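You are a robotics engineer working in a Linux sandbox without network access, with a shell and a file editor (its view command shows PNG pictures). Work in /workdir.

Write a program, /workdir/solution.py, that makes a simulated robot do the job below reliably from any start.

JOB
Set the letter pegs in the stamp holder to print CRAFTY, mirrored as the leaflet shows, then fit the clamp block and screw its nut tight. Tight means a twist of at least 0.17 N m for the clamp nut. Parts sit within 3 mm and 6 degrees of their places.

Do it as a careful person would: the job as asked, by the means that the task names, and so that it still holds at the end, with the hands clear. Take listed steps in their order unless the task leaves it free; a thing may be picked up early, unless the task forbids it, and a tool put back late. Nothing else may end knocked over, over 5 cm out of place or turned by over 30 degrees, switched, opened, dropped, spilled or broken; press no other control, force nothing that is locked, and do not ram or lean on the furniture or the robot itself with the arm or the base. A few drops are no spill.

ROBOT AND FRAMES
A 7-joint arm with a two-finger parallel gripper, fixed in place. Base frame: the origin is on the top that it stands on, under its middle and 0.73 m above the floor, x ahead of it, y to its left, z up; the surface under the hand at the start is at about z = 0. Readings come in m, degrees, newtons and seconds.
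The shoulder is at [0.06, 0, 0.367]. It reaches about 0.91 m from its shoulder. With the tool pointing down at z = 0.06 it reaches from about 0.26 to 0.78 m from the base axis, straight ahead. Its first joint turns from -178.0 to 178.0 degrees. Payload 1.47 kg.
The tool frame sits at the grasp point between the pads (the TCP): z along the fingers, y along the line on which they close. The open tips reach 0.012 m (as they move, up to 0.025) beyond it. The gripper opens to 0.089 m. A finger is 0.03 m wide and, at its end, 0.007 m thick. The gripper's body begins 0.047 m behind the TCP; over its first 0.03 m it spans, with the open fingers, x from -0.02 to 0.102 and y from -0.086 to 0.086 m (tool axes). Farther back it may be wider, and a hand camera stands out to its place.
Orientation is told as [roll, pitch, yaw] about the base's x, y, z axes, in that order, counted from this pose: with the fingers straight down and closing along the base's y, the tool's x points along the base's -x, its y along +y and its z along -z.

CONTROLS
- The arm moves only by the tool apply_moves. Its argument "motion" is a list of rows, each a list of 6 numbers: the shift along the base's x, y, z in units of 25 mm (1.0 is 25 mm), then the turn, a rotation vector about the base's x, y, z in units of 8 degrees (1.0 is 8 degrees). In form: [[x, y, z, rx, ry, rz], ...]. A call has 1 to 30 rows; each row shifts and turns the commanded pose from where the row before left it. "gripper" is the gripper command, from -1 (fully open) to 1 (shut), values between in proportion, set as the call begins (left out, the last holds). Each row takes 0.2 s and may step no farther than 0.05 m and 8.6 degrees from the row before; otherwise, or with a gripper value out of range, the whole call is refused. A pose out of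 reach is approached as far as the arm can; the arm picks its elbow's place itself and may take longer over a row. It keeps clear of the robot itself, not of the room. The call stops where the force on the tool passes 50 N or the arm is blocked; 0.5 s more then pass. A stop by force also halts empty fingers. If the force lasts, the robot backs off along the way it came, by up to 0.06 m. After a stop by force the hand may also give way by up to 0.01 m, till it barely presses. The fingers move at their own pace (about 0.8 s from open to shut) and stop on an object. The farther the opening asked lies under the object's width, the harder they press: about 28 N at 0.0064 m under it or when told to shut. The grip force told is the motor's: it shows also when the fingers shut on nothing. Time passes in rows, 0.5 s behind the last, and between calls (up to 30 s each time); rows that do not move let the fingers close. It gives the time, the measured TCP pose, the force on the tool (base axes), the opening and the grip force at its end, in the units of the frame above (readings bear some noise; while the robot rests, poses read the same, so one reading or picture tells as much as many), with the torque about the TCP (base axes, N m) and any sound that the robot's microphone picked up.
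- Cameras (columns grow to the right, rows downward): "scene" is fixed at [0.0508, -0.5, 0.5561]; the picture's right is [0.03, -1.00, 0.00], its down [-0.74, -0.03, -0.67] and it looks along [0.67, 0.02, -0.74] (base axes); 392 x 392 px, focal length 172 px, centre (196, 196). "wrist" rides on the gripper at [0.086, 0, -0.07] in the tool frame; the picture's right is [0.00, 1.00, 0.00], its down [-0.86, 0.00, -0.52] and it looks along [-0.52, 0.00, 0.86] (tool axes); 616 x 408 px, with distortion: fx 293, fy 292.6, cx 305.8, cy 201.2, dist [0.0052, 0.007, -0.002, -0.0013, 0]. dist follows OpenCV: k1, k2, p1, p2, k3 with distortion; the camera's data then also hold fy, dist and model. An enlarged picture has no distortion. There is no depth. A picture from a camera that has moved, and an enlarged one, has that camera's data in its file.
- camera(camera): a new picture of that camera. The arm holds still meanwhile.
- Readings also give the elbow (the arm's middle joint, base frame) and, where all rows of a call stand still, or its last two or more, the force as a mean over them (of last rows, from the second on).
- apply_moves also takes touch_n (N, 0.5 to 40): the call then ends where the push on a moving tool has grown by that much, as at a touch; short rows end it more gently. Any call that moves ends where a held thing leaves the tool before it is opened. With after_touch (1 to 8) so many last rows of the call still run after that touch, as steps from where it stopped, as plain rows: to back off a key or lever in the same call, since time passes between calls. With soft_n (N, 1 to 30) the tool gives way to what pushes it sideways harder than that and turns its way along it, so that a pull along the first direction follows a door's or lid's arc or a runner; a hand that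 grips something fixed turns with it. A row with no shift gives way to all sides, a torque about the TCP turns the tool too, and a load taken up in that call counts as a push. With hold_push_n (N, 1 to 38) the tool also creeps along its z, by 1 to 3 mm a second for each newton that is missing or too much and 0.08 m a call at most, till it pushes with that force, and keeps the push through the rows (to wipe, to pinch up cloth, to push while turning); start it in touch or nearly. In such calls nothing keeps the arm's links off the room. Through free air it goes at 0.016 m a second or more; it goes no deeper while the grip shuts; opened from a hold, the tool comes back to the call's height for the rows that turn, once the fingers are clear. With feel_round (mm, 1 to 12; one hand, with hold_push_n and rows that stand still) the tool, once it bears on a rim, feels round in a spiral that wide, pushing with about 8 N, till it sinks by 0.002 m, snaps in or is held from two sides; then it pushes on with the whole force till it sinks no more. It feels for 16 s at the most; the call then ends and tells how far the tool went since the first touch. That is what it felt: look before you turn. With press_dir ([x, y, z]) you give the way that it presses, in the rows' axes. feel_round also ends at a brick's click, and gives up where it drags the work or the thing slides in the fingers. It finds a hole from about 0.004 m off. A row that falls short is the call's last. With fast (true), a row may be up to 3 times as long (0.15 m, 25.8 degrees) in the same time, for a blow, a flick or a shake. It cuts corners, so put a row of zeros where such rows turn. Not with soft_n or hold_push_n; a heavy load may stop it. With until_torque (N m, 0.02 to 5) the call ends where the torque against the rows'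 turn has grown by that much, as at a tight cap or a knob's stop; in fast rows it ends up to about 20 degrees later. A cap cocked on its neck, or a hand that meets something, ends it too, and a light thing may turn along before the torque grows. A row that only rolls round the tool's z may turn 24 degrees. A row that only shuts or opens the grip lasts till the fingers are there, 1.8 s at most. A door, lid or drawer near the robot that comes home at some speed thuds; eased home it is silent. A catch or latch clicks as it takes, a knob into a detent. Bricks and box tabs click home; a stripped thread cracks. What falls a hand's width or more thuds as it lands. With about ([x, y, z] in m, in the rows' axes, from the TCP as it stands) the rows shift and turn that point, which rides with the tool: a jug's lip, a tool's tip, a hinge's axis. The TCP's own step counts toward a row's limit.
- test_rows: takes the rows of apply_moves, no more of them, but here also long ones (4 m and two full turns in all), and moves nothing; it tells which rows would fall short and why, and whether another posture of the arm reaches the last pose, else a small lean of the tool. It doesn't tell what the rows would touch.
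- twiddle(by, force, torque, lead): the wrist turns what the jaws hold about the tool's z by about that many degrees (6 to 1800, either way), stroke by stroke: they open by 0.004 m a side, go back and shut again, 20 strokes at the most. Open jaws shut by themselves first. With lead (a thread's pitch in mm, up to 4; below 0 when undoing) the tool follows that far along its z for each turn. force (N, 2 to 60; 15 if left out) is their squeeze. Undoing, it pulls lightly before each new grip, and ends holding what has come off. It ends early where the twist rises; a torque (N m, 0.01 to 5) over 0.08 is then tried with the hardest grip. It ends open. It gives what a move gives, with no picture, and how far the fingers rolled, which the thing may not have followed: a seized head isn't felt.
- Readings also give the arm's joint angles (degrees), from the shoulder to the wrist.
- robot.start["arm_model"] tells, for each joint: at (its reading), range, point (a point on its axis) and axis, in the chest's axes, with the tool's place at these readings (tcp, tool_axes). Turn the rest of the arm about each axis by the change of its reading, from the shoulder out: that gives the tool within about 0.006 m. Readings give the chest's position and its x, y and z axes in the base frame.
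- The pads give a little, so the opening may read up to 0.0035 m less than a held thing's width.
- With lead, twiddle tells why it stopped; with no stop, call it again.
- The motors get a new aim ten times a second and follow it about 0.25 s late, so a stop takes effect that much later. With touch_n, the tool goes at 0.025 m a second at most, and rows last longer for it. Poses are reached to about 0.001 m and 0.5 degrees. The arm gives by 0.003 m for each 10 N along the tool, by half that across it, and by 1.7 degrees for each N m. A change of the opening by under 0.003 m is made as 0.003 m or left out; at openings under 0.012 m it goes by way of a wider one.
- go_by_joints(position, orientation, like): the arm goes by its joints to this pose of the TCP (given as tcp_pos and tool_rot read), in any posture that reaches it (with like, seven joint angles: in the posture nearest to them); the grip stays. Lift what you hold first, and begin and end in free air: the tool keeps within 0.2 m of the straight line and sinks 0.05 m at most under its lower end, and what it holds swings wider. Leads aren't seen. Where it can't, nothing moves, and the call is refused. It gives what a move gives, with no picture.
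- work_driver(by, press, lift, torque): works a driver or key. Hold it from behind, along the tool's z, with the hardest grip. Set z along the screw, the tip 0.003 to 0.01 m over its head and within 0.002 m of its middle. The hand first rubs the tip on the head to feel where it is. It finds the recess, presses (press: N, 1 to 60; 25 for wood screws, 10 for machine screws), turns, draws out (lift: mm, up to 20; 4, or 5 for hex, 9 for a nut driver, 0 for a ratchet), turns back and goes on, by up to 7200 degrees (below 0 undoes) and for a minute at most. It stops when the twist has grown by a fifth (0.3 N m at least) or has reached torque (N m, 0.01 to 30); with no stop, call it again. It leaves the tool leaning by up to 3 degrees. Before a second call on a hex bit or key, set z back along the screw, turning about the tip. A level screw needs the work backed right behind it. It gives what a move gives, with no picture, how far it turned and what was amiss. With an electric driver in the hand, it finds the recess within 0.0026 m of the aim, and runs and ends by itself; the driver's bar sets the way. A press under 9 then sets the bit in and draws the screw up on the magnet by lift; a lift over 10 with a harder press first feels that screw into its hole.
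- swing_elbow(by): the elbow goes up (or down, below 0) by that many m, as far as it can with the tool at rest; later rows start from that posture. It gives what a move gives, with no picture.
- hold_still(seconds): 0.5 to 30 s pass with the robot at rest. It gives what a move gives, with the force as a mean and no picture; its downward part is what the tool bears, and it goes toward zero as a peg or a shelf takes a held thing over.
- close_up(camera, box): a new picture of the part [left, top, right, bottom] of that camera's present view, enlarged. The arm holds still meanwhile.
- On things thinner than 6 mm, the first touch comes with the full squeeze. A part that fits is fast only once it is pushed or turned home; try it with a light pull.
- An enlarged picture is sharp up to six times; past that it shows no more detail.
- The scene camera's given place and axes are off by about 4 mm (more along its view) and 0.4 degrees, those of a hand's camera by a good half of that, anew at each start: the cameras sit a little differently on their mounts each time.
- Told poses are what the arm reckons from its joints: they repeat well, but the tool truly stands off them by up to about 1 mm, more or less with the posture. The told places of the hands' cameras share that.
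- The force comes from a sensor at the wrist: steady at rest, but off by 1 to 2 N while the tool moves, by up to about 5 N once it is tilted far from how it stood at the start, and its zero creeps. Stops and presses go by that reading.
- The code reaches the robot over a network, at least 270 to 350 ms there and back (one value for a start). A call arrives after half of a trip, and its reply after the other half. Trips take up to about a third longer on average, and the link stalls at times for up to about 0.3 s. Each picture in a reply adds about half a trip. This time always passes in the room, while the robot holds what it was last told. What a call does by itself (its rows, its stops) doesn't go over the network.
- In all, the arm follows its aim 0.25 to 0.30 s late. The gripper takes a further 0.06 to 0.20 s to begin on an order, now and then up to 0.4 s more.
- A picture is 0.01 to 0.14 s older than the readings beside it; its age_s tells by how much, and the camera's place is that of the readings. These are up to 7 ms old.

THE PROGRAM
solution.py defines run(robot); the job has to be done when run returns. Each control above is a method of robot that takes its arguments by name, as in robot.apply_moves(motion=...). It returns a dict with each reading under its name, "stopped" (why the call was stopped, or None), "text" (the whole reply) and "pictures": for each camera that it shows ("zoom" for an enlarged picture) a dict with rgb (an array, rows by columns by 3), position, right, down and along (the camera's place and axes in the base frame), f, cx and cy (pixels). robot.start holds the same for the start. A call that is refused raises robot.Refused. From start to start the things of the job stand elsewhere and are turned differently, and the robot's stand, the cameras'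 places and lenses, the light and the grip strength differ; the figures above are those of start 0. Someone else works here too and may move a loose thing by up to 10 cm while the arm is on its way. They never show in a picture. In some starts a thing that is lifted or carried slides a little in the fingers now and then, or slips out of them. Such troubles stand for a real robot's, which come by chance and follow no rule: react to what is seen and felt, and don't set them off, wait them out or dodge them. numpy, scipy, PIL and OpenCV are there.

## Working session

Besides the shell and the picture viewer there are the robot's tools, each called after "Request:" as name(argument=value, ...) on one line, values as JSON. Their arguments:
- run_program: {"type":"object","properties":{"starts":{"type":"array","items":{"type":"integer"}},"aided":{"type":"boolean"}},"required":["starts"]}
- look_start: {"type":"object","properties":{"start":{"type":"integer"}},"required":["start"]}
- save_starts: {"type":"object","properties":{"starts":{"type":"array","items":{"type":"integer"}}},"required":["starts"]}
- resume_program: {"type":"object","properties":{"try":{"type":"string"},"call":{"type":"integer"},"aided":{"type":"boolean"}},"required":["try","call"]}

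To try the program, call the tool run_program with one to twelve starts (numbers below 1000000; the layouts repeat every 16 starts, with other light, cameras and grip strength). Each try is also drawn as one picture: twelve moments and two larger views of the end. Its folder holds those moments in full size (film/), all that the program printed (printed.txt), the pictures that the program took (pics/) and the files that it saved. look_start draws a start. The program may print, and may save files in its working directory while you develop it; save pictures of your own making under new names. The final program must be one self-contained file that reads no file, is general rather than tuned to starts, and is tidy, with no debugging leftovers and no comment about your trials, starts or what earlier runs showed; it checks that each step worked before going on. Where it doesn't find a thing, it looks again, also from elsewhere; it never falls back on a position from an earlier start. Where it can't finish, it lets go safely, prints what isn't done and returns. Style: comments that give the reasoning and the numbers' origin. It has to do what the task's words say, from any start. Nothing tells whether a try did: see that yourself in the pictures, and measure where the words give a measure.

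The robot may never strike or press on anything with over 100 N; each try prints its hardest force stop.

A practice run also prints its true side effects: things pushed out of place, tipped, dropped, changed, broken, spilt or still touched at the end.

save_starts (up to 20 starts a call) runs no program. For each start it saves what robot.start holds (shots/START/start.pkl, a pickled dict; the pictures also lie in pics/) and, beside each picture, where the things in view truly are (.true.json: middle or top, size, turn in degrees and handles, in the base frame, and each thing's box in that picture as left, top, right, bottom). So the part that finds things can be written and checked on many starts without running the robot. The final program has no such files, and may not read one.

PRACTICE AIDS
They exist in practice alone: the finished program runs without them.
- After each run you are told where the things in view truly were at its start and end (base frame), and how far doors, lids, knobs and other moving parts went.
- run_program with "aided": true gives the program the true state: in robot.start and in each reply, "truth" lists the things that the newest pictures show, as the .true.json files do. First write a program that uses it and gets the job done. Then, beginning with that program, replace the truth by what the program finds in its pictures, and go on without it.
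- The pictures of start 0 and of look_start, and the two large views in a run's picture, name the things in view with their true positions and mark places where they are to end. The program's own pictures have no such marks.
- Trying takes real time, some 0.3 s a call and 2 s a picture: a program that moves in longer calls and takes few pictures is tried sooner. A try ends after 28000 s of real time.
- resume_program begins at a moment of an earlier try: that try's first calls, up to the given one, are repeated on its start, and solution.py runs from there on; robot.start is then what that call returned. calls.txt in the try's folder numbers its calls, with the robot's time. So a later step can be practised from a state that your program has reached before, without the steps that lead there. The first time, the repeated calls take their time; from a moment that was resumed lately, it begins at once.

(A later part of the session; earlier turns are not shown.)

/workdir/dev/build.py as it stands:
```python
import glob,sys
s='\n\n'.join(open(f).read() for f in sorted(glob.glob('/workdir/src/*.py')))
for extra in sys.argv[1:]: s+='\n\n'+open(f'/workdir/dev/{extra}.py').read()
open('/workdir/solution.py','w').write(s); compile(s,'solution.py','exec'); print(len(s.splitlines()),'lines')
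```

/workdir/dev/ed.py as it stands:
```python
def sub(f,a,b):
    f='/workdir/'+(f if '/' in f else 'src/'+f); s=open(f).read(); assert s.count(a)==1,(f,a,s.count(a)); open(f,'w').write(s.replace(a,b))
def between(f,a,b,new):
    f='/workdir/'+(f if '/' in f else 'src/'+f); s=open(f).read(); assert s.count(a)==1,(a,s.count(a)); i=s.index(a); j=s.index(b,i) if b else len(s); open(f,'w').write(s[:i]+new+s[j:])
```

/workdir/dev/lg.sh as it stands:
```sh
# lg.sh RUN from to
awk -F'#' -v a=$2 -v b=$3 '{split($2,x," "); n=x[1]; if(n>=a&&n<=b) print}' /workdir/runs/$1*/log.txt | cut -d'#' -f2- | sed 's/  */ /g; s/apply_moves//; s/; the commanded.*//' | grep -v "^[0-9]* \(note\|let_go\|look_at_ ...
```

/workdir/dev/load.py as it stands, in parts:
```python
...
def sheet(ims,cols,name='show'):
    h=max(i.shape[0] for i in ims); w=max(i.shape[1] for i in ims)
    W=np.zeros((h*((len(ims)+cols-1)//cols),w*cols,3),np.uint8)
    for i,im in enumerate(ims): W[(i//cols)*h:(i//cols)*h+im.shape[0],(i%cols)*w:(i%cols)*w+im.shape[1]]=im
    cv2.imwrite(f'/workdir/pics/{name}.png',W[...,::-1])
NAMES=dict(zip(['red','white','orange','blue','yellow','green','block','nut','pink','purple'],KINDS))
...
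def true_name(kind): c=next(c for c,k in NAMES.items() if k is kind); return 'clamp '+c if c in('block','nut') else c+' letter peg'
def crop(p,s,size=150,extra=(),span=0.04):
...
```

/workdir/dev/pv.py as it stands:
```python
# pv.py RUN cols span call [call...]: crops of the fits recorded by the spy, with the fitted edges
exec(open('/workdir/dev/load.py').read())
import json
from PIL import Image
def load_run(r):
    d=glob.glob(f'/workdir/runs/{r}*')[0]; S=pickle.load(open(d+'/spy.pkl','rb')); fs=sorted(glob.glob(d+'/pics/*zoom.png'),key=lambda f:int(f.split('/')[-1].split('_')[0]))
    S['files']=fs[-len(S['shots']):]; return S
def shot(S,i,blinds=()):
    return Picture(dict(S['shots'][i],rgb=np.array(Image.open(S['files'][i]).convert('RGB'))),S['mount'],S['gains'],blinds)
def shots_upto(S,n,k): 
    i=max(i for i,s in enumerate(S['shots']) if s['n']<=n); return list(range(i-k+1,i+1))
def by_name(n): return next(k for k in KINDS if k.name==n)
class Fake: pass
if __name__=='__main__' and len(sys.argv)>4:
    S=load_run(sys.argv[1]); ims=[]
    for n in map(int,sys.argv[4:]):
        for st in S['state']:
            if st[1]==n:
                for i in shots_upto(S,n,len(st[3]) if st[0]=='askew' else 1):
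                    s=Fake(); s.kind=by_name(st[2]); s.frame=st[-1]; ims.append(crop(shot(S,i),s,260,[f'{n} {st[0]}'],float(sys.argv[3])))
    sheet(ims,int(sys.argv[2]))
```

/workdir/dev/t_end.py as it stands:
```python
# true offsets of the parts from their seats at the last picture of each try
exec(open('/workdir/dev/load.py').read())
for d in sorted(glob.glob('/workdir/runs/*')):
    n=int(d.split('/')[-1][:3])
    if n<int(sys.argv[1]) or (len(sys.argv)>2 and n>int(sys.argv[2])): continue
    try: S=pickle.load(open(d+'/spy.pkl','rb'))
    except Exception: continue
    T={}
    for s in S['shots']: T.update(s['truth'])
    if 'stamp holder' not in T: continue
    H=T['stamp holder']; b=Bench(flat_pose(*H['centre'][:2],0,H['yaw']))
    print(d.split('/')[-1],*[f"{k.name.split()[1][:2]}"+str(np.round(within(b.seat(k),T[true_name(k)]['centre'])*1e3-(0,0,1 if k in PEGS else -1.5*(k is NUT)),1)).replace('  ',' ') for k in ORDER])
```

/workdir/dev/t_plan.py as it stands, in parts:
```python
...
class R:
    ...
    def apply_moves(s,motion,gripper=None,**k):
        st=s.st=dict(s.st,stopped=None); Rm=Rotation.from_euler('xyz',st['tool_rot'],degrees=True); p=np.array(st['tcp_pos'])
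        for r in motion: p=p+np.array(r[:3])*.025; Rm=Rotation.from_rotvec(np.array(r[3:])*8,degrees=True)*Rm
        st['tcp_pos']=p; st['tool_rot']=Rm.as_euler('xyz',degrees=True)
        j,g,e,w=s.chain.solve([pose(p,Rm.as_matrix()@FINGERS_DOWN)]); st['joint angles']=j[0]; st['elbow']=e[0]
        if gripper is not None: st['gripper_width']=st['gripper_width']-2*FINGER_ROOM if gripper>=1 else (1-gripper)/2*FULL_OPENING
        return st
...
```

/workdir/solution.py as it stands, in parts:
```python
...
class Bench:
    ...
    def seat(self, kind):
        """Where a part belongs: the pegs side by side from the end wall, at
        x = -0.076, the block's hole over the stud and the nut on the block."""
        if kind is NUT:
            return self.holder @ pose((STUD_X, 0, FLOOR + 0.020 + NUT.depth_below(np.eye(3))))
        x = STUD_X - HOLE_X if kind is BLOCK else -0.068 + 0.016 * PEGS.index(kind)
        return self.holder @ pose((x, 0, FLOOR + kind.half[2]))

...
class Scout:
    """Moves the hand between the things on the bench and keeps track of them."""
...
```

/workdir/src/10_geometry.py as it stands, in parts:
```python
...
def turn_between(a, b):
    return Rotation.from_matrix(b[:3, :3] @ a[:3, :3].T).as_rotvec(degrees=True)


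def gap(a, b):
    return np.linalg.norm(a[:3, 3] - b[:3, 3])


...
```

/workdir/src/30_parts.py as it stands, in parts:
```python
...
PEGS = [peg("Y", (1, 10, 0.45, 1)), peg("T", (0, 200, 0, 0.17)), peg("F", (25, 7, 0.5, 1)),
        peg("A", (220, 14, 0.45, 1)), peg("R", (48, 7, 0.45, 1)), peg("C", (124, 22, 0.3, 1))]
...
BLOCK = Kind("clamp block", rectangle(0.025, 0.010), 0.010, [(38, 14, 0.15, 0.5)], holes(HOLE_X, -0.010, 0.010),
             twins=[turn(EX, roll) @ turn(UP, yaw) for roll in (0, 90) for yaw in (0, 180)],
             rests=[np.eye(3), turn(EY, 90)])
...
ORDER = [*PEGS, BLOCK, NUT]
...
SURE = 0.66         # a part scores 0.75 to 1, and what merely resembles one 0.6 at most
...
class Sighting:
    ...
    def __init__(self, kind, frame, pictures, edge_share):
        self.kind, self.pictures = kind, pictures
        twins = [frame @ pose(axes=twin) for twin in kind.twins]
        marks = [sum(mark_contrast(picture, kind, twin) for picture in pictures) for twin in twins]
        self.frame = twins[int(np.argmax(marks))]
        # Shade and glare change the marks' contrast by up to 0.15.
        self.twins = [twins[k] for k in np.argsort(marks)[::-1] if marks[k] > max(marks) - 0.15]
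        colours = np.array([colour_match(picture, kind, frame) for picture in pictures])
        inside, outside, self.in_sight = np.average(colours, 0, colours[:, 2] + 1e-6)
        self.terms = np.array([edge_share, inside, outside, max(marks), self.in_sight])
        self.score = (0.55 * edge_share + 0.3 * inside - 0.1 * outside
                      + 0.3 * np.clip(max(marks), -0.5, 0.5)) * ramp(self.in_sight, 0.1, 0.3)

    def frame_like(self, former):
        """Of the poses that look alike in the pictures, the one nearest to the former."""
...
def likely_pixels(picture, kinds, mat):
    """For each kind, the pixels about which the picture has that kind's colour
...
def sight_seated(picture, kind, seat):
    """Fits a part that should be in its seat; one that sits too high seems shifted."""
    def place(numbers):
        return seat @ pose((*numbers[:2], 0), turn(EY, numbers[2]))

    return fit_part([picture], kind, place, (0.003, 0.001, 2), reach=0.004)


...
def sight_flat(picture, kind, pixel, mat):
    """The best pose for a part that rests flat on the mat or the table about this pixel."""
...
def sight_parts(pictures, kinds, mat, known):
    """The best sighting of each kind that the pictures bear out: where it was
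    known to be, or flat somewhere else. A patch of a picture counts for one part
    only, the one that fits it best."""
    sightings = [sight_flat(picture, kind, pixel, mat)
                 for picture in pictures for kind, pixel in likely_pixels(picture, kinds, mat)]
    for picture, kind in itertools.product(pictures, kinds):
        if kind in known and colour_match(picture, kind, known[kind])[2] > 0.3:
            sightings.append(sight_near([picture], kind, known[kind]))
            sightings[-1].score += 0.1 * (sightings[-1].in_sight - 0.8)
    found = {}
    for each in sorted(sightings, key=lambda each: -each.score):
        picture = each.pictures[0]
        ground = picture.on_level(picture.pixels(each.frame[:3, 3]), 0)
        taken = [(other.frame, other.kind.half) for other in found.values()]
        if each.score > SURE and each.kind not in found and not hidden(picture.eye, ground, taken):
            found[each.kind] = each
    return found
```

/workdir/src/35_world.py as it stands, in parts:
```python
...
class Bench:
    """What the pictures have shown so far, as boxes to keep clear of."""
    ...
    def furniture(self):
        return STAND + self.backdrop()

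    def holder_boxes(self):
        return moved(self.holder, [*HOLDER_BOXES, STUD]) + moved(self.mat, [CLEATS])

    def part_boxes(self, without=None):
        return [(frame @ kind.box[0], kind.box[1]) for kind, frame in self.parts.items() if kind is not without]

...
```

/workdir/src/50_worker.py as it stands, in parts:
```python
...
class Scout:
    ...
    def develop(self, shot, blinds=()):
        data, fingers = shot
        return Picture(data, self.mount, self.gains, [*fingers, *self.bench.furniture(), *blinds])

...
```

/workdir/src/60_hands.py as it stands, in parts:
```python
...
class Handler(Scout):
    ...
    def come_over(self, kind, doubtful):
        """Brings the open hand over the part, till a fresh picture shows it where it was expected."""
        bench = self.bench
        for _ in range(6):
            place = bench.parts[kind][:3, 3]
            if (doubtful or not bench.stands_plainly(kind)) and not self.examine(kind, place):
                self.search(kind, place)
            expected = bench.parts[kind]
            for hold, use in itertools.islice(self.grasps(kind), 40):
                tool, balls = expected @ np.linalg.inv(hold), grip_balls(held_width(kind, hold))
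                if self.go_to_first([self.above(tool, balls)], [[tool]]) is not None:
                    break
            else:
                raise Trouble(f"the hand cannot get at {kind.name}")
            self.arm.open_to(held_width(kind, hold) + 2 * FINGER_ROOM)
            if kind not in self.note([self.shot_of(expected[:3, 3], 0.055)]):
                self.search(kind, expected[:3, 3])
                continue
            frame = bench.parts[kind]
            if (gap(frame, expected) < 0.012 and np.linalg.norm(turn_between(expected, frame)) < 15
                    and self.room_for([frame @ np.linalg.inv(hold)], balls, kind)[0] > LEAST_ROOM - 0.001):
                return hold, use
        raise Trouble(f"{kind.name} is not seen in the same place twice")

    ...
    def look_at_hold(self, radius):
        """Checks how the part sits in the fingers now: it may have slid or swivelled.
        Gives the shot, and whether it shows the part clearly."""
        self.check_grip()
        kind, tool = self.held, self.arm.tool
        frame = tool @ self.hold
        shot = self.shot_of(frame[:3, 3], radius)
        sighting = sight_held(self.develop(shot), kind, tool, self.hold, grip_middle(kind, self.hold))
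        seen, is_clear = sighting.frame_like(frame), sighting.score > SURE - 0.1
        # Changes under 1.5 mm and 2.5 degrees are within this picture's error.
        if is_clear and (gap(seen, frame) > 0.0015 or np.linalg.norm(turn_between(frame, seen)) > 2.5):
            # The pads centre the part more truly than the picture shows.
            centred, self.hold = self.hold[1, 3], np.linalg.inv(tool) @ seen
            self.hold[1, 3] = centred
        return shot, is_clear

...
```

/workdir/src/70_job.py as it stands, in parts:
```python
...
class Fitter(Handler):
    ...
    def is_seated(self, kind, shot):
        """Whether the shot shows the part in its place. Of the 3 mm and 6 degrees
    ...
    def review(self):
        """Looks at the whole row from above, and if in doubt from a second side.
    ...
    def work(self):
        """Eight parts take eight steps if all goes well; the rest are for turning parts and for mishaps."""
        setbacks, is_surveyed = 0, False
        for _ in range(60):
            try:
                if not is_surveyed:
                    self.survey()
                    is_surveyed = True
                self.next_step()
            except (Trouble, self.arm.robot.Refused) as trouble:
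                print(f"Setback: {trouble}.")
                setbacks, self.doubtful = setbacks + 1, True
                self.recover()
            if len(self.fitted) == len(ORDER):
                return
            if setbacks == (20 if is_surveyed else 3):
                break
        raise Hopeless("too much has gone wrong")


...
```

View /workdir/pics/show.png

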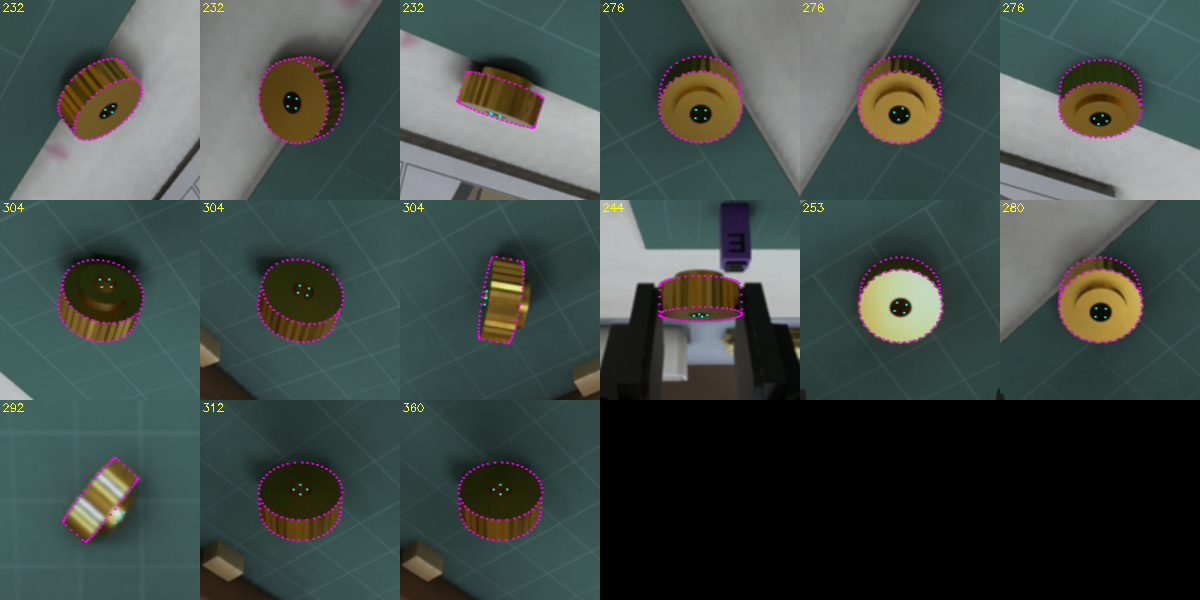

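```bash
cd /workdir; cat > /tmp/e9.py <<'E'
exec(open('/workdir/dev/ed.py').read())
sub('30_parts.py','''        self.kind, self.pictures = kind, pictures
        twins =''','''        self.kind, self.pictures, self.as_fitted = kind, pictures, frame
        twins =''')
sub('60_hands.py','seen, is_clear = sighting.frame_like(frame), ','seen, is_clear = sighting.as_fitted, ')
sub('60_hands.py','''        for _ in range(6):
            place = bench.parts''','''        for _ in range(4):
            place = bench.parts''')
sub('70_job.py','''            if setbacks == (20 if is_surveyed else 3):
                break
''','''            # The job takes 10 to 15 minutes; one that takes four times as long is going round in circles.
            if setbacks == (20 if is_surveyed else 3) or self.arm.state["t"] > 3000:
                break
''')
E
python /tmp/e9.py; cat > dev/t_false.py <<'E'
# best false score of a kind in recorded pictures, away from the true part
exec(open('/workdir/dev/pv.py').read().split("if __name__")[0])
k=NAMES[sys.argv[1]]; out=[]
for r in sys.argv[2:]:
    S=load_run(r); mat=S['holder'].copy(); mat[2,3]=0; B=Bench(mat); B.holder=S['holder']; B.leaflet=S['leaflet']
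    for i in range(0,min(len(S['shots']),60),2):
        p=shot(S,i,B.holder_boxes()+B.furniture()); T=S['shots'][i]['truth'].get(true_name(k))
        for _,px in likely_pixels(p,[k],mat):
            s=sight_flat(p,k,px,mat)
            if not T or np.linalg.norm(s.frame[:2,3]-T['centre'][:2])>.03: out.append((s.score,r,S['shots'][i]['n'],s))
out.sort(key=lambda x:-x[0]); print([(round(o[0],2),o[1],o[2]) for o in out[:10]])
sheet([crop(None,o[3],150,['%.2f'%o[0]]) for o in out[:10]],10)
E
(OMP_NUM_THREADS=1 python dev/t_survey.py > /tmp/sv.txt 2>&1 &) ; OMP_NUM_THREADS=1 python dev/t_false.py nut 016 017_start2 017_start3 017_start4; sleep 45; cat /tmp/sv.txt
```

```text
[(np.float64(0.65), '016', 3), (np.float64(0.64), '017_start2', 7), (np.float64(0.64), '016', 18), (np.float64(0.64), '016', 3), (np.float64(0.59), '017_start4', 227), (np.float64(0.56), '017_start2', 157), (np.float64(0.52), '017_start2', 157), (np.float64(0.51), '017_start4', 5), (np.float64(0.5), '017_start2', 15), (np.float64(0.5), '017_start4', 17)]
```

```bash
cd /workdir; sleep 30; cat /tmp/sv.txt; pgrep -f t_survey
```

```text
5587
```

```bash
cd /workdir; while pgrep -f dev/t_survey.py >/dev/null; do sleep 5; [ $((++i)) -gt 60 ] && break; done; cat /tmp/sv.txt
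```

```text
0 6.4s  worst 0.81
1 6.5s  [peg Y e2 tilt90/90 dy-0 s0.74] worst 0.74
2 8.5s  worst 0.81
3 6.6s  worst 0.77
4 6.4s  worst 0.76
5 6.8s  worst 0.84
6 6.7s  worst 0.81
7 6.9s  MISSING clamp block MISSING clamp nut worst 0.83
8 7.9s  worst 0.76
9 7.3s  worst 0.83
10 9.7s  worst 0.80
11 9.1s  [clamp nut e4 tilt0/12 dy0 s0.75] worst 0.75
12 10.4s  worst 0.77
13 7.6s  worst 0.82
14 7.5s  worst 0.79
15 7.8s  worst 0.80
```

```bash
cd /workdir; cat > /tmp/e10.py <<'E'
exec(open('/workdir/dev/ed.py').read())
sub('30_parts.py','''    for picture, kind in itertools.product(pictures, kinds):
''','''    for each in sightings:
        each.score -= 0.05 * (each.kind in known)       # it takes more to believe that a part has moved
    for picture, kind in itertools.product(pictures, kinds):
''')
E
python /tmp/e10.py; cat > dev/x_resume.py <<'E'
# dev: for resume_program, the first N parts count as fitted
_N = int('NNN')
_cal = Scout.calibrate
def _cal2(self):
    _cal(self); self.fitted = ORDER[:_N]
    for k in self.fitted: self.bench.parts[k] = self.bench.seat(k)
Scout.calibrate = _cal2
E
cat > dev/res.sh <<'E'
# res.sh N: build for resume_program with N parts fitted
cd /workdir; python dev/build.py spy x_resume; sed -i "s/int('NNN')/$1/" solution.py
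E
sh dev/res.sh 7; sed -n 258,262p runs/020_start7/calls.txt | cut -c1-150
```

```text
1969 lines
258 474.2 s apply_moves
259 475.6 s apply_moves
260 477.2 s apply_moves
261 477.6 s test_rows
262 479.9 s apply_moves
```

Request:
resume_program(try="020_start7", call=260, aided=true)

```text
start 7: the program crashed; ended at 477 s after 0 calls; force stops 0; side effects: none; picture: runs/021_start7/film.png
truly, at the start (base frame, m): red letter peg middle [0.373, 0.293, 0.024], turned 69.0 degrees; orange letter peg middle [0.562, 0.445, 0.018], turned 20.0 degrees; yellow letter peg middle [0.443, 0.205, 0.024], turned -110.0 degrees; green letter peg middle [0.359, 0.394, 0.024], turned 109.0 degrees; clamp block middle [0.384, 0.183, 0.014], turned 113.0 degrees; clamp nut middle [0.203, 0.464, 0.01], turned -170.0 degrees; pink letter peg middle [0.345, 0.26, 0.024], turned 0.0 degrees
truly, at the end (base frame, m): red letter peg middle [0.136, 0.331, 0.046], turned 0.0 degrees; white letter peg middle [0.152, 0.331, 0.046], turned 0.0 degrees; orange letter peg middle [0.168, 0.331, 0.046], turned 0.0 degrees; blue letter peg middle [0.184, 0.331, 0.046], turned 0.0 degrees; yellow letter peg middle [0.2, 0.331, 0.046], turned 0.0 degrees; clamp block middle [0.251, 0.331, 0.038], turned 0.0 degrees; clamp nut middle [0.043, 0.45, 0.012], turned 150.0 degrees; purple letter peg middle [-0.025, 0.4, 0.024], turned 90.0 degrees; stamp holder middle [0.205, 0.331, 0.033], turned 0.0 degrees; stamp project board middle [0.205, 0.33, 0.007], turned 0.0 degrees; stamp leaflet middle [0.213, 0.602, 0.133], turned 2.0 degrees
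ast):
  File "solution.py", line 1956, in run
    try: _run(_Robot(robot))
         ~~~~^^^^^^^^^^^^^^^
  File "solution.py", line 1873, in run
    fitter = Fitter(robot)
  File "solution.py", line 1659, in __init__
    super().__init__(robot)
    ~~~~~~~~~~~~~~~~^^^^^^^
  File "solution.py", line 1951, in _keep
    def _keep(self, robot): _S['me'] = self; _init(self, robot)
                                             ~~~~~^^^^^^^^^^^^^
  File "solution.py", line 1257, in __init__
    self.arm = Arm(robot)
               ~~~^^^^^^^
  File "solution.py", line 1017, in __init__
    self.lens = robot.start["pictures"]["wrist"]
                ~~~~~~~~~~~~~~~~~~~~~~~^^^^^^^^^
KeyError: 'wrist'

t 0 cpu 0 calls 0
Traceback (most recent call last):
  File "solution.py", line 1960, in run
    pickle.dump(dict(shots=[{k: v for k, v in s.items() if k != 'rgb'} for s in _S['shots']], state=_S['state'], mount=me.mount, gains=me.gains, holder=me.bench and me.bench.holder, leaflet=me.bench and me.bench.leaflet), open('spy.pkl', 'wb'))
                                                                                                                       ^^^^^^^^
AttributeError: 'Fitter' object has no attribute 'mount'
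```

```bash
cd /workdir; cat >> dev/x_resume.py <<'E'
_run2 = run
def run(robot):
    robot.start.setdefault('pictures', {})['wrist'] = robot.camera(camera='wrist')['pictures']['wrist']
    robot.start.update({k: v for k, v in robot.apply_moves(motion=[[0] * 6], gripper=0).items() if k != 'pictures'})
    _run2(robot)
E
sh dev/res.sh 7
```

```text
1974 lines
```

Request:
resume_program(try="020_start7", call=260, aided=true)

```text
start 7: the program ran to its end; ended at 1027 s after 173 calls; force stops 0; side effects: none; picture: runs/022_start7/film.png
truly, at the start (base frame, m): red letter peg middle [0.373, 0.293, 0.024], turned 69.0 degrees; orange letter peg middle [0.562, 0.445, 0.018], turned 20.0 degrees; yellow letter peg middle [0.443, 0.205, 0.024], turned -110.0 degrees; green letter peg middle [0.359, 0.394, 0.024], turned 109.0 degrees; clamp block middle [0.384, 0.183, 0.014], turned 113.0 degrees; clamp nut middle [0.203, 0.464, 0.01], turned -170.0 degrees; pink letter peg middle [0.345, 0.26, 0.024], turned 0.0 degrees
truly, at the end (base frame, m): red letter peg middle [0.138, 0.329, 0.046], turned 0.0 degrees; white letter peg middle [0.154, 0.329, 0.046], turned 0.0 degrees; orange letter peg middle [0.17, 0.329, 0.046], turned -1.0 degrees; blue letter peg middle [0.186, 0.329, 0.046], turned 0.0 degrees; yellow letter peg middle [0.202, 0.329, 0.046], turned 0.0 degrees; green letter peg middle [0.22, 0.329, 0.046], turned 1.0 degrees; clamp block middle [0.253, 0.33, 0.038], turned 0.0 degrees; clamp nut middle [0.266, 0.33, 0.054], turned -156.0 degrees; stamp holder middle [0.206, 0.329, 0.033], turned 0.0 degrees; stamp project board middle [0.205, 0.33, 0.007], turned 0.0 degrees; pink letter peg middle [0.345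, 0.26, 0.024], turned 0.0 degrees; purple letter peg middle [-0.025, 0.4, 0.024], turned 90.0 degrees; stamp leaflet middle [0.213, 0.602, 0.133], turned 2.0 degrees
Setback: the holder is not seen clearly.
Setback: peg C is not in its place.
Stopped: peg C is out of place, with the nut already on. Not done: peg C, clamp block, clamp nut.
t 1027 cpu 18 calls 171
```

```bash
cd /workdir; sh dev/lg.sh 022 0 200 | grep -v "^[0-9]* = peg\|^[0-9]* . {'grip" | cut -c1-160 | awk 'NR<75'
```

```text
0 survey
0 find_mat
18 calibrate
30 !! the holder is not seen clearly
30 !! the holder is not seen clearly
30 recover
32 survey
32 find_mat
52 calibrate
64 = mount [0.4 0. 0.1] holder z 0.0 [-0.1 -0.9] dyaw 0.28
64 = clamp nut 0.93 at [-160.8 121.2 13.5] err [0.4 0.5 3. ] dyaw -151.3 tilt 180/180
64 review
68 ~ seated 0.93 [91. 94. 0. 50. 69.]
68 = True [-0.6 0.5 0. ] err [-0.2 -1.3 0. ] dyaw 0.2 tilt 0/0
68 ~ seated 0.90 [90. 86. 1. 50. 81.]
68 = True [-0.4 0.6 0. ] err [-0.1 -1.1 0. ] dyaw 0.2 tilt 1/0
68 ~ seated 0.90 [91. 92. 21. 50. 92.]
68 = True [-1.6 0.5 0. ] err [-1.2 -1.2 0. ] dyaw 0.2 tilt 2/0
68 ~ seated 0.93 [ 97. 82. 0. 50. 100.]
68 = True [-2.2 0.5 0. ] err [-1.8 -1.1 0. ] dyaw 0.2 tilt 3/0
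68 ~ seated 0.90 [ 83. 99. 7. 50. 100.]
68 = True [-1.5 0.2 0. ] err [-1.2 -1.3 0. ] dyaw 0.2 tilt 0/0
68 ~ seated 0.98 [ 98. 96. 0. 50. 100.]
68 = True [-0.9 0.5 0. ] err [-0.5 -1. 0. ] dyaw 0.2 tilt 1/0
68 ~ seated 0.84 [100. 100. 25. 6. 96.]
68 = True [-1.5 0.5 0. ] err [-1.1 -0.9 0. ] dyaw 0.2 tilt 1/0
68 pick clamp nut
68 examine clamp nut
77 ~ askew x3 clamp nut 0.66 [ 39. 98. 0. 192. 100.] at [-160.9 120.3 9.2] err [ 0.3 -0.4 -1.3] dyaw 152.8 tilt 178/180
77 search clamp nut
85 = clamp nut 0.79 at [-162.3 122.4 13.5] err [-1.1 1.7 3. ] dyaw -149.8 tilt 180/180
85 = turning w 25 hold [-10. 0. 20.9] pitch 60
87 .  {'touch_n': 5} z0.0328 w0.0387 F [-0.3, -0.55, 0.72] q7 -161 
88 .  {'gripper': 1.0} z0.0329 w0.0248 F [-0.32, -0.39, 0.9] q7 -161 
89 .  {'touch_n': 12} z0.0981 w0.0248 F [-0.23, -0.21, 0.26] q7 -157 
89 set_down
89 bring_over_spot
92 ~ held 0.65 [ 54. 97. 18. 25. 100.] was [-10.2 0. 21.1] true [-11.9 1.1 20.8]
92 = hold [-10.7 0. 20.2] swivel -59.9 err [-2.8 -1.1 -0.2] dyaw -12.2 tilt 90/90
94 .  {'touch_n': 4} z0.0350 w0.0248 F [0.4, 0.4, 1.4] q7 -34 stopped in row 3: touch
97 pick clamp nut
97 examine clamp nut
106 ~ askew x3 clamp nut 0.77 [ 62. 96. 5. 87. 100.] at [-136.6 89.9 18.7] err [ 1.3 -0.6 -0.3] dyaw 172.0 tilt 91/90
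110 = clamp nut 0.82 at [-136.5 89.4 18.4] err [ 1.4 -1.1 -0.6] dyaw 180.0 tilt 90/90
110 = turning w 25 hold [-8. 0. 20.9] pitch 20
112 .  {'touch_n': 5} z0.0355 w0.0387 F [0.01, 0.14, 0.96] q7 36 
113 .  {'gripper': 1.0} z0.0357 w0.0245 F [0.11, 0.14, 1.17] q7 36 
114 .  {'touch_n': 12} z0.1020 w0.0245 F [-0.05, 0.33, 0.52] q7 46 
114 set_down
114 bring_over_spot
117 ~ held 0.75 [ 59. 93. 0. 50. 100.] was [-7.1 0. 21. ] true [-9.4 -0.7 21.9]
117 = hold [-3.6 0. 19.7] swivel 71.5 err [-0.1 -0.7 4.7] dyaw 131.4 tilt 1/1
117 bring_over_spot
120 ~ held 0.75 [ 58. 93. 0. 50. 100.] was [-3.6 0. 19.7] true [-9.5 -1. 22.8]
120 = hold [-3.6 0. 19.7] swivel 71.5 err [-1. -1. 5.1] dyaw 131.3 tilt 0/2
122 .  {'touch_n': 4} z0.0320 w0.0245 F [0.6, 0.2, 1.2] q7 168 stopped in row 3: touch
125 pick clamp nut
129 = clamp nut 0.95 at [139.5 90.2 13.5] err [-1.1 -1. 0. ] dyaw 134.3 tilt 0/0
129 = fitting w 25 hold [ 0. 0. 21.9] pitch 0
131 .  {'touch_n': 5} z0.0352 w0.0385 F [0.31, 0.39, 1.01] q7 154 
132 .  {'gripper': 1.0} z0.0353 w0.0248 F [0.34, 0.3, 1.11] q7 154 
133 .  {'touch_n': 12} z0.1022 w0.0248 F [0.3, 0.23, 0.42] q7 156 
133 fit_nut clamp nut
136 ~ held 0.86 [ 76. 100. 5. 50. 100.] was [-0.7 0. 21.8] true [ 0.3 -0.3 23.4]
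136 = hold [-0.8 0. 23.6] swivel 1.5 err [-0.4 -1.1 -1.7] dyaw 134.3 tilt 2/0
138 .  {'touch_n': 4} z0.0880 w0.0248 F [0.4, 0.5, 0.4] q7 16 stopped in row 1: touch
138 feel_for_stud
139 .  {'hold_push_n': 6, 'feel_round': 3} z0.0804 w0.0248 F [0.9, -0.12, 5.95] q7 18 stopped in row 2: it sank and bears again, or is h {'the tool went since t
139 tighten
141 .  {'touch_n': 5} z0.0779 w0.0387 F [0.24, 0.34, 0.78] q7 18 
142 .  {'gripper': 1.0} z0.0779 w0.0248 F [0.29, 0.32, 0.9] q7 18 
143 . twiddle {'by': 720, 'lead': 1.0, 'torque': 0.25} z0.0763 w0.0375 F [0.27, 0.38, 0.41] q7 168 {'fingers rolled': 720.0, 'strokes': 5}
145 .  {'touch_n': 5} z0.0773 w0.0375 F [0.26, 0.27, 0.47] q7 168 
146 .  {'gripper': 1.0} z0.0772 w0.0245 F [0.93, 0.24, 0.6] q7 169 
```

```bash
cd /workdir; grep "= mount" runs/020*/log.txt; sh dev/lg.sh 022 146 200 | grep -v "^[0-9]* = peg\|^[0-9]* . {'grip" | cut -c1-200 | awk 'NR<50'; python dev/pv.py 022 8 0.03 165 169
```

```text
  37.5 #31    = mount [-1.4  1.7  1.2] holder z -0.1 [ 0.1 -0.5] dyaw -0.16
146 .  {'gripper': 1.0} z0.0772 w0.0245 F [0.93, 0.24, 0.6] q7 169 
147 . twiddle {'by': 720, 'lead': 1.0, 'torque': 0.25} z0.0748 w0.0375 F [0.72, 0.57, 0.71] q7 168 {'fingers rolled': 720.0, 'strokes': 5}
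149 .  {'touch_n': 5} z0.0779 w0.0375 F [0.43, 0.48, 0.71] q7 168 
150 .  {'gripper': 1.0} z0.0778 w0.0245 F [0.93, 0.29, 0.76] q7 168 
151 . twiddle {'by': 720, 'lead': 1.0, 'torque': 0.25} z0.0760 w0.0375 F [0.52, 0.4, 0.73] q7 168 {'fingers rolled': 720.0, 'strokes': 5}
153 .  {'touch_n': 5} z0.0772 w0.0375 F [0.41, 0.51, 0.67] q7 170 
154 .  {'gripper': 1.0} z0.0773 w0.0240 F [1.22, 0.2, 1.0] q7 170 
155 . twiddle {'by': 720, 'lead': 1.0, 'torque': 0.25} z0.0757 w0.0372 F [0.55, 0.12, 0.84] q7 35 the twist at the wrist rose to the torque asked fo {'fingers rolled': 53
157 .  {'touch_n': 5} z0.0775 w0.0400 F [0.77, 0.15, 0.92] q7 35 
158 .  {'gripper': 1.0} z0.0775 w0.0248 F [0.93, -0.08, 0.88] q7 35 
159 . twiddle {'by': 720, 'lead': 1.0, 'torque': 0.25} z0.0763 w0.0380 F [0.69, 0.76, 1.03] q7 6 the twist at the wrist rose to the torque asked fo {'fingers rolled': 508
161 review
164 ~ seated 1.00 [100. 99. 0. 50. 39.]
164 = True [ 1.3 -0.4 0. ] err [1. 0.1 0. ] dyaw 0.3 tilt 1/0
164 ~ seated 0.98 [97. 99. 1. 50. 43.]
164 = True [ 1.3 -0.4 0. ] err [1. 0.2 0. ] dyaw 0.3 tilt 1/0
164 ~ seated 0.91 [ 84. 100. 1. 50. 48.]
164 = True [ 0.7 -0.1 0. ] err [0.3 0.6 0. ] dyaw 1.3 tilt 1/0
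164 ~ seated 0.85 [87. 74. 0. 50. 53.]
164 = True [ 1.3 -0.5 0. ] err [1. 0.3 0. ] dyaw 0.3 tilt 1/0
164 ~ seated 0.90 [ 92. 100. 62. 50. 57.]
164 = True [ 1.2 -0.4 0. ] err [0.8 0.4 0. ] dyaw 0.3 tilt 0/0
164 ~ seated 0.93 [90. 94. 0. 50. 99.]
164 = False [ 2.9 -0.1 0. ] err [0.5 0.9 0. ] dyaw -0.7 tilt 0/0
164 ~ seated 0.77 [100. 100. 7. 0. 28.]
164 = True [ 0. -0.1 0. ] err [-0.4 0.1 0. ] dyaw 0.3 tilt 1/0
164 ~ seated 0.73 [ 75. 100. 37. 18. 100.]
164 = True [0.6 0.1 0. ] err [0.2 0.4 0. ] dyaw 156.3 tilt 0/0
167 ~ seated 0.88 [86. 93. 17. 50. 88.]
167 = False [ 2.9 -0.3 0. ] err [0.7 0.7 0. ] dyaw -0.6 tilt 1/0
167 recover
169 recoverTraceback (most recent call last):
  File "/workdir/dev/pv.py", line 21, in <module>
    sheet(ims,int(sys.argv[2]))
    ~~~~~^^^^^^^^^^^^^^^^^^^^^^
  File "<string>", line 16, in sheet
ValueError: max() iterable argument is empty
```

```bash
cd /workdir; cat > /tmp/e11.py <<'E'
exec(open('/workdir/dev/ed.py').read())
between('70_job.py','    def is_seated(','    def review(','''    def is_seated(self, kind, shot):
        """Whether the shot shows the part in its place. Of the 3 mm and 6 degrees
        that the job allows, 0.7 mm and 2 degrees are kept for the picture's error.
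        Behind the block a peg can't stray by more than its 2 mm of play, so there
        the picture gets the benefit of the doubt. The stud hides the dark holes,
        so the block and the nut score lower here than elsewhere."""
        bench = self.bench
        seat = bench.seat(kind)
        sighting = sight_seated(self.develop(shot, bench.part_boxes(kind) + bench.holder_boxes()), kind, seat)
        if sighting.score < SURE - 0.12:
            return False
        bench.parts[kind] = frame = sighting.frame_like(seat)
        allowed = 0.0037 if kind in PEGS and BLOCK in self.fitted else 0.0023
        return gap(frame, seat) < allowed and np.linalg.norm(turn_between(seat, frame)) < 4

''')
E
python /tmp/e11.py; python dev/build.py spy
```

```text
1963 lines
```

Request:
run_program(starts=[1,5,11,12,15], aided=true)

```text
start 1: the program ran to its end; ended at 807 s after 339 calls; force stops 0; side effects: none; picture: runs/023_start1/film.png
truly, at the start (base frame, m): red letter peg middle [0.293, -0.673, 0.01], turned -180.0 degrees; white letter peg middle [0.157, -0.491, 0.024], turned 155.0 degrees; orange letter peg middle [0.352, -0.602, 0.024], turned -128.0 degrees; blue letter peg middle [0.282, -0.069, 0.024], turned -34.0 degrees; yellow letter peg middle [0.204, -0.237, 0.024], turned -16.0 degrees; green letter peg middle [0.388, -0.179, 0.024], turned 149.0 degrees; clamp block middle [0.195, -0.55, 0.016], turned 34.0 degrees; clamp nut middle [0.337, -0.672, 0.006], turned 24.0 degrees; pink letter peg middle [0.21, -0.495, 0.024], turned -90.0 degrees; stamp holder middle [0.28, -0.355, 0.033], turned -90.0 degrees; stamp project board middle [0.28, -0.355, 0.007], turned -90.0 degrees; stamp leaflet middle [0.544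, -0.327, 0.133], turned -87.0 degrees; purple letter peg middle [0.35, -0.125, 0.024], turned 0.0 degrees
truly, at the end (base frame, m): red letter peg middle [0.28, -0.286, 0.046], turned -90.0 degrees; white letter peg middle [0.28, -0.302, 0.046], turned -91.0 degrees; orange letter peg middle [0.28, -0.318, 0.046], turned -91.0 degrees; blue letter peg middle [0.28, -0.334, 0.046], turned -91.0 degrees; yellow letter peg middle [0.28, -0.35, 0.046], turned -90.0 degrees; green letter peg middle [0.28, -0.366, 0.046], turned -90.0 degrees; clamp block middle [0.28, -0.401, 0.038], turned -90.0 degrees; clamp nut middle [0.28, -0.414, 0.054], turned -131.0 degrees; stamp holder middle [0.28, -0.354, 0.033], turned -90.0 degrees; stamp project board middle [0.28, -0.355, 0.007], turned -90.0 degrees; pink letter peg middle [0.21, -0.495, 0.024], turned -90.0 degrees; purple letter peg middle [0.35, -0.125, 0.024], turned 0.0 degrees; stamp leaflet middle [0.544, -0.327, 0.133], turned -87.0 degrees
Setback: the way was cut short (stopped in row 16: the held thing left the tool; the commanded pose is now the measured one).
While freeing the hand: peg R is not in the fingers.
The stamp is set and its nut is tight.
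t 807 cpu 37 calls 339

start 5: the program ran to its end; ended at 708 s after 296 calls; force stops 0; side effects: none; picture: runs/023_start5/film.png
truly, at the start (base frame, m): red letter peg middle [0.382, -0.652, 0.024], turned -150.0 degrees; white letter peg middle [0.352, -0.507, 0.024], turned -151.0 degrees; orange letter peg middle [0.219, -0.325, 0.024], turned -121.0 degrees; blue letter peg middle [0.375, -0.303, 0.024], turned -56.0 degrees; yellow letter peg middle [0.389, -0.531, 0.024], turned -59.0 degrees; green letter peg middle [0.366, -0.264, 0.024], turned -56.0 degrees; clamp block middle [0.299, -0.133, 0.016], turned 83.0 degrees; clamp nut middle [0.188, -0.45, 0.012], turned 178.0 degrees; stamp leaflet middle [0.567, -0.363, 0.133], turned -93.0 degrees; purple letter peg middle [0.35, -0.175, 0.024], turned 0.0 degrees; stamp holder middle [0.28, -0.405, 0.033], turned -90.0 degrees; stamp project board middle [0.28, -0.405, 0.007], turned -90.0 degrees
truly, at the end (base frame, m): red letter peg middle [0.28, -0.337, 0.046], turned -91.0 degrees; white letter peg middle [0.28, -0.353, 0.046], turned -91.0 degrees; orange letter peg middle [0.28, -0.369, 0.046], turned -91.0 degrees; blue letter peg middle [0.28, -0.385, 0.046], turned -91.0 degrees; yellow letter peg middle [0.28, -0.4, 0.046], turned -90.0 degrees; green letter peg middle [0.28, -0.416, 0.046], turned -90.0 degrees; clamp block middle [0.279, -0.453, 0.038], turned -90.0 degrees; clamp nut middle [0.28, -0.465, 0.054], turned 20.0 degrees; stamp holder middle [0.28, -0.405, 0.033], turned -90.0 degrees; stamp project board middle [0.28, -0.405, 0.007], turned -90.0 degrees; pink letter peg middle [0.21, -0.545, 0.024], turned -90.0 degrees; stamp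 leaflet middle [0.567, -0.363, 0.133], turned -93.0 degrees; purple letter peg middle [0.35, -0.175, 0.024], turned 0.0 degrees; sample on an easel middle [0.56, -0.777, 0.119], turned -102.0 degrees
Setback: the way was cut short (stopped in row 5: the held thing left the tool; the commanded pose is now the measured one).
While freeing the hand: peg R is not in the fingers.
The stamp is set and its nut is tight.
t 708 cpu 27 calls 296

start 11: the program ran to its end; ended at 707 s after 280 calls; force stops 0; side effects: none; picture: runs/023_start11/film.png
truly, at the start (base frame, m): red letter peg middle [0.358, -0.605, 0.024], turned 124.0 degrees; white letter peg middle [0.266, -0.275, 0.024], turned -78.0 degrees; orange letter peg middle [0.44, -0.453, 0.024], turned 33.0 degrees; blue letter peg middle [0.359, -0.015, 0.008], turned 143.0 degrees; yellow letter peg middle [0.421, -0.573, 0.024], turned -37.0 degrees; green letter peg middle [0.354, -0.167, 0.024], turned 16.0 degrees; clamp block middle [0.233, -0.538, 0.016], turned 36.0 degrees; clamp nut middle [0.298, -0.663, 0.007], turned -158.0 degrees; pink letter peg middle [0.26, -0.495, 0.024], turned -90.0 degrees; stamp holder middle [0.33, -0.355, 0.033], turned -90.0 degrees; stamp project board middle [0.33, -0.355, 0.007], turned -90.0 degrees
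truly, at the end (base frame, m): red letter peg middle [0.329, -0.286, 0.046], turned -90.0 degrees; white letter peg middle [0.329, -0.302, 0.046], turned -90.0 degrees; orange letter peg middle [0.329, -0.318, 0.046], turned -90.0 degrees; blue letter peg middle [0.329, -0.334, 0.046], turned -90.0 degrees; yellow letter peg middle [0.329, -0.35, 0.046], turned -90.0 degrees; green letter peg middle [0.329, -0.366, 0.046], turned -90.0 degrees; clamp block middle [0.329, -0.401, 0.038], turned -90.0 degrees; clamp nut middle [0.33, -0.414, 0.054], turned -49.0 degrees; stamp holder middle [0.33, -0.354, 0.033], turned -90.0 degrees; stamp project board middle [0.33, -0.355, 0.007], turned -90.0 degrees; stamp leaflet middle [0.582, -0.309, 0.133], turned -88.0 degrees; pink letter peg middle [0.26, -0.495, 0.024], turned -90.0 degrees; purple letter peg middle [0.4, -0.125, 0.024], turned 0.0 degrees; sample on an easel middle [0.61, -0.727, 0.119], turned -102.0 degrees
Setback: peg A is not in the fingers.
The stamp is set and its nut is tight.
t 706 cpu 30 calls 280

start 12: the program ran to its end; ended at 780 s after 318 calls; force stops 0; side effects: none; picture: runs/023_start12/film.png
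truly, at the start (base frame, m): red letter peg middle [0.187, -0.661, 0.024], turned 55.0 degrees; white letter peg middle [0.145, -0.487, 0.024], turned 27.0 degrees; orange letter peg middle [0.321, -0.225, 0.024], turned -70.0 degrees; blue letter peg middle [0.141, -0.373, 0.024], turned -124.0 degrees; yellow letter peg middle [0.298, -0.739, 0.008], turned 75.0 degrees; green letter peg middle [0.387, -0.292, 0.008], turned 6.0 degrees; clamp block middle [0.279, -0.365, 0.016], turned 105.0 degrees; clamp nut middle [0.32, -0.495, 0.012], turned 13.0 degrees; pink letter peg middle [0.16, -0.545, 0.024], turned -90.0 degrees; stamp holder middle [0.23, -0.405, 0.033], turned -90.0 degrees; stamp project board middle [0.23, -0.405, 0.007], turned -90.0 degrees
truly, at the end (base frame, m): red letter peg middle [0.23, -0.336, 0.046], turned -90.0 degrees; white letter peg middle [0.23, -0.352, 0.046], turned -90.0 degrees; orange letter peg middle [0.23, -0.368, 0.046], turned -90.0 degrees; blue letter peg middle [0.23, -0.384, 0.046], turned -90.0 degrees; yellow letter peg middle [0.23, -0.4, 0.046], turned -90.0 degrees; green letter peg middle [0.23, -0.415, 0.046], turned -90.0 degrees; clamp block middle [0.23, -0.451, 0.038], turned -90.0 degrees; clamp nut middle [0.23, -0.464, 0.054], turned -154.0 degrees; stamp holder middle [0.23, -0.404, 0.033], turned -90.0 degrees; stamp project board middle [0.23, -0.405, 0.007], turned -90.0 degrees; pink letter peg middle [0.16, -0.545, 0.024], turned -90.0 degrees; purple letter peg middle [0.3, -0.175, 0.024], turned 0.0 degrees; stamp leaflet middle [0.509, -0.406, 0.133], turned -94.0 degrees
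The stamp is set and its nut is tight.
t 779 cpu 34 calls 318

start 15: the program ran to its end; ended at 666 s after 271 calls; force stops 0; side effects: none; picture: runs/023_start15/film.png
truly, at the start (base frame, m): red letter peg middle [0.437, -0.545, 0.018], turned -96.0 degrees; white letter peg middle [0.322, -0.195, 0.024], turned 41.0 degrees; orange letter peg middle [0.215, -0.193, 0.024], turned 11.0 degrees; blue letter peg middle [0.232, -0.05, 0.024], turned 101.0 degrees; yellow letter peg middle [0.124, -0.281, 0.018], turned 131.0 degrees; green letter peg middle [0.386, -0.349, 0.024], turned -144.0 degrees; clamp block middle [0.176, -0.446, 0.016], turned -91.0 degrees; clamp nut middle [0.235, -0.674, 0.006], turned -171.0 degrees; pink letter peg middle [0.21, -0.445, 0.024], turned -90.0 degrees; stamp holder middle [0.28, -0.305, 0.033], turned -90.0 degrees; stamp project board middle [0.28, -0.305, 0.007], turned -90.0 degrees
truly, at the end (base frame, m): red letter peg middle [0.279, -0.236, 0.046], turned -90.0 degrees; white letter peg middle [0.28, -0.252, 0.046], turned -90.0 degrees; orange letter peg middle [0.28, -0.268, 0.046], turned -90.0 degrees; blue letter peg middle [0.28, -0.284, 0.046], turned -90.0 degrees; yellow letter peg middle [0.28, -0.3, 0.046], turned -90.0 degrees; green letter peg middle [0.28, -0.316, 0.046], turned -90.0 degrees; clamp block middle [0.28, -0.351, 0.038], turned -90.0 degrees; clamp nut middle [0.28, -0.365, 0.054], turned -58.0 degrees; stamp holder middle [0.28, -0.305, 0.033], turned -90.0 degrees; stamp project board middle [0.28, -0.305, 0.007], turned -90.0 degrees; pink letter peg middle [0.21, -0.445, 0.024], turned -90.0 degrees; purple letter peg middle [0.35, -0.075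, 0.024], turned 0.0 degrees; stamp leaflet middle [0.562, -0.296, 0.133], turned -89.0 degrees
Setback: the hand met something on its way down to peg A.
The stamp is set and its nut is tight.
t 665 cpu 27 calls 271
```

```bash
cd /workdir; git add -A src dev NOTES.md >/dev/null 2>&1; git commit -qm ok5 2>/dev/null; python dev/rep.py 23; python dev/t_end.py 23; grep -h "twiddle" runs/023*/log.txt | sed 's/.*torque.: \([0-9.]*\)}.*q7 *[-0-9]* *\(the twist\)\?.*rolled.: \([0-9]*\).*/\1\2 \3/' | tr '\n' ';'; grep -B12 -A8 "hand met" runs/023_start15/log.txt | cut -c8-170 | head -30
```

```text
023_start1 806.6 s: #45 Y turni 16 p10; #70 Y turni 16 p20; #184 !! the way was cut short (stopped in row 16: the held thing ; #186 search peg R; #206 R turni 16 p0; #270 feel_for_stud; #289 nut turni 25 p10
023_start11 705.9 s: #100 A turni 20 p20; #104 !! peg A is not in the fingers; #107 search peg A; #127 A turni 20 p50; #134 A ~ held 0.70; #213 feel_for_stud; #232 nut turni 25 p10
023_start12 779.1 s: #117 R turni 20 p30; #124 R ~ held 0.65; #143 R turni 20 p20; #187 C turni 20 p0; #194 C ~ held 0.61; #212 C turni 20 p20; #250 block turni 50 p0
023_start15 665.0 s: #37 Y turni 16 p0; #107 A turni 16 p10; #109 !! the hand met something on its way down to peg A; #128 A turni 16 p10; #202 block turni 50 p0
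023_start5 707.5 s: #36 Y turni 16 p10; #130 !! the way was cut short (stopped in row 5: the held thing l; #132 search peg R; #152 R turni 36 p0; #159 R ~ held 0.62; #177 R turni 20 p20; #272 feel_for_stud
023_start1 Y[0. 0. 0.] T[0. 0. 0.] F[ 0. -0. 0.] A[ 0. -0. 0.] R[0. 0. 0.] C[0. 0. 0.] bl[ 0. -0. 0.] nu[ 0. 0. -0.]
023_start11 Y[-0. -1. 0.] T[-0. -1. 0.] F[ 0. -1. 0.] A[ 0. -1. 0.] R[-0. -1. 0.] C[-0. -1. 0.] bl[ 0. -1. 0.] nu[ 0. 0. -0.]
023_start12 Y[0. 0. 0.] T[-0. 0. 0.] F[0. 0. 0.] A[0. 0. 0.] R[0. 0. 0.] C[-1. 0. 0.] bl[0. 0. 0.] nu[ 0. 0. -0.]
023_start15 Y[-1. -1. 0.] T[-1. 0. 0.] F[-1. 0. 0.] A[-1. 0. 0.] R[-1. 0. 0.] C[-1. 0. 0.] bl[-1. 0. 0.] nu[ 0. 0. -0.]
023_start5 Y[0. 0. 0.] T[-0. 0. 0.] F[0. 0. 0.] A[0. 0. 0.] R[-1. 0. 0.] C[-1. 0. 0.] bl[ 1. -1. 0.] nu[ 0. 0. -0.]
0.25 720;0.25 720;0.25 720;0.25the twist 10;0.25the twist 1;0.25 720;0.25 720;0.25the twist 674;0.25the twist 2;0.25 720;0.25 720;0.25 720;0.25the twist 2;0.25the twist 1;0.25 720;0.25 720;0.25 720;0.25the twist 1;0.25the twist 1;0.25 720;0.25 720;0.25the twist 700;0.25the twist 206;#98   . apply_moves {'touch_n': 9} z0.0697 w0.0199 F [-0.94, 1.26, 6.08] q7 51 stopped in row 4: touch; the commanded pose now li 
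#100  . apply_moves {'touch_n': 4} z0.0725 w0.0199 F [-0.59, -2.9, -0.36] q7 52  
#100  let_go
#103 is_seated peg F
#103  ~ seated 0.89 [ 89.  90.  25.  50. 100.]
#103  = True [-0.5  0.2  0. ] err [-0.6 -0.5 -0.5] dyaw 0.1 tilt 0/0
#103 pick peg A
#103  come_over peg A
#107   note
#107    = peg A 0.99 at [-254.6  -47.3   23. ] err [ 0.1 -0.6  0. ] dyaw 0.1 tilt 0/0
#107   = turning w 16 hold [ 0.  0. 17.] pitch 10
#109  . apply_moves {'touch_n': 5} z0.0822 w0.0300 F [-0.1, 0.3, -0.3] q7 -23 stopped in row 1: the arm was blocked (arm near th {'stops so far': 1}
#109  !! the hand met something on its way down to peg A
#109 recover
#110  . apply_moves {} z0.0822 w0.0300 F [0.02, 0.37, -0.09] q7 -23  {'stops so far': 1}
#112  . apply_moves {} z0.0996 w0.0329 F [-0.28, 0.42, 0.11] q7 -28  {'stops so far': 1}
#112 review
#114  . apply_moves {} z0.1581 w0.0329 F [-0.39, -0.69, 0.15] q7 -92  {'stops so far': 1}
#115  is_seated peg Y
#115   ~ seated 0.95 [93. 96.  0. 50. 69.]
#115   = True [-0.3  0.4  0. ] err [-0.3 -0.3 -0.5] dyaw 0.2 tilt 1/0
```

```bash
cd /workdir; sed -n 105,111p runs/023_start15/calls.txt | cut -c1-400; grep -h "#109\|#110\|#13[0-3]" runs/023_start15/log.txt | cut -c1-260; grep -l "blocked" runs/0*/log.txt; python - <<'E'
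exec(open('/workdir/dev/pv.py').read().split("if __name__")[0])
S=load_run('023_start15'); s=S['shots'][shots_upto(S,107,1)[0]]; print(s['position'],s['along'],s['down'])
st=pickle.load(open('/workdir/shots/15/start.pkl','rb')); print(st['arm_model']['range'])
E
ls runs/023_start15/film
```

```text
105 198.9 s apply_moves
106 200.1 s apply_moves
107 200.4 s close_up
108 203.4 s apply_moves
109 205.3 s apply_moves
110 206.6 s apply_moves
111 208.3 s apply_moves
 205.3 #109  . apply_moves {'touch_n': 5} z0.0822 w0.0300 F [-0.1, 0.3, -0.3] q7 -23 stopped in row 1: the arm was blocked (arm near th {'stops so far': 1}
 205.3 #109  !! the hand met something on its way down to peg A
 205.3 #109 recover
 206.6 #110  . apply_moves {} z0.0822 w0.0300 F [0.02, 0.37, -0.09] q7 -23  {'stops so far': 1}
 240.5 #130  . apply_moves {'touch_n': 5} z0.0395 w0.0300 F [-0.31, 0.07, -0.07] q7 27  {'stops so far': 1}
 242.0 #131  . apply_moves {'gripper': 1.0} z0.0395 w0.0156 F [-0.23, 0.03, 0.14] q7 27  {'stops so far': 1}
 246.7 #132  . apply_moves {'touch_n': 12} z0.1060 w0.0156 F [-0.5, 0.2, -0.28] q7 -15  {'stops so far': 1}
 246.7 #132 set_down
 246.7 #132  bring_over_spot
runs/023_start12/log.txt
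runs/023_start15/log.txt
[ 0.33 -0.03  0.15] [-0.64 -0.13 -0.76] [-0.74 -0.15  0.65]
[[-175.0, 175.0], [-116.0, 118.0], [-175.0, 175.0], [-3.0, 181.0], [-175.0, 175.0], [-95.0, 178.0], [-175.0, 175.0]]
00_0s.png
01_21s.png
02_57s.png
03_87s.png
04_116s.png
05_147s.png
06_185s.png
07_229s.png
08_289s.png
09_377s.png
10_509s.png
11_666s.png
```

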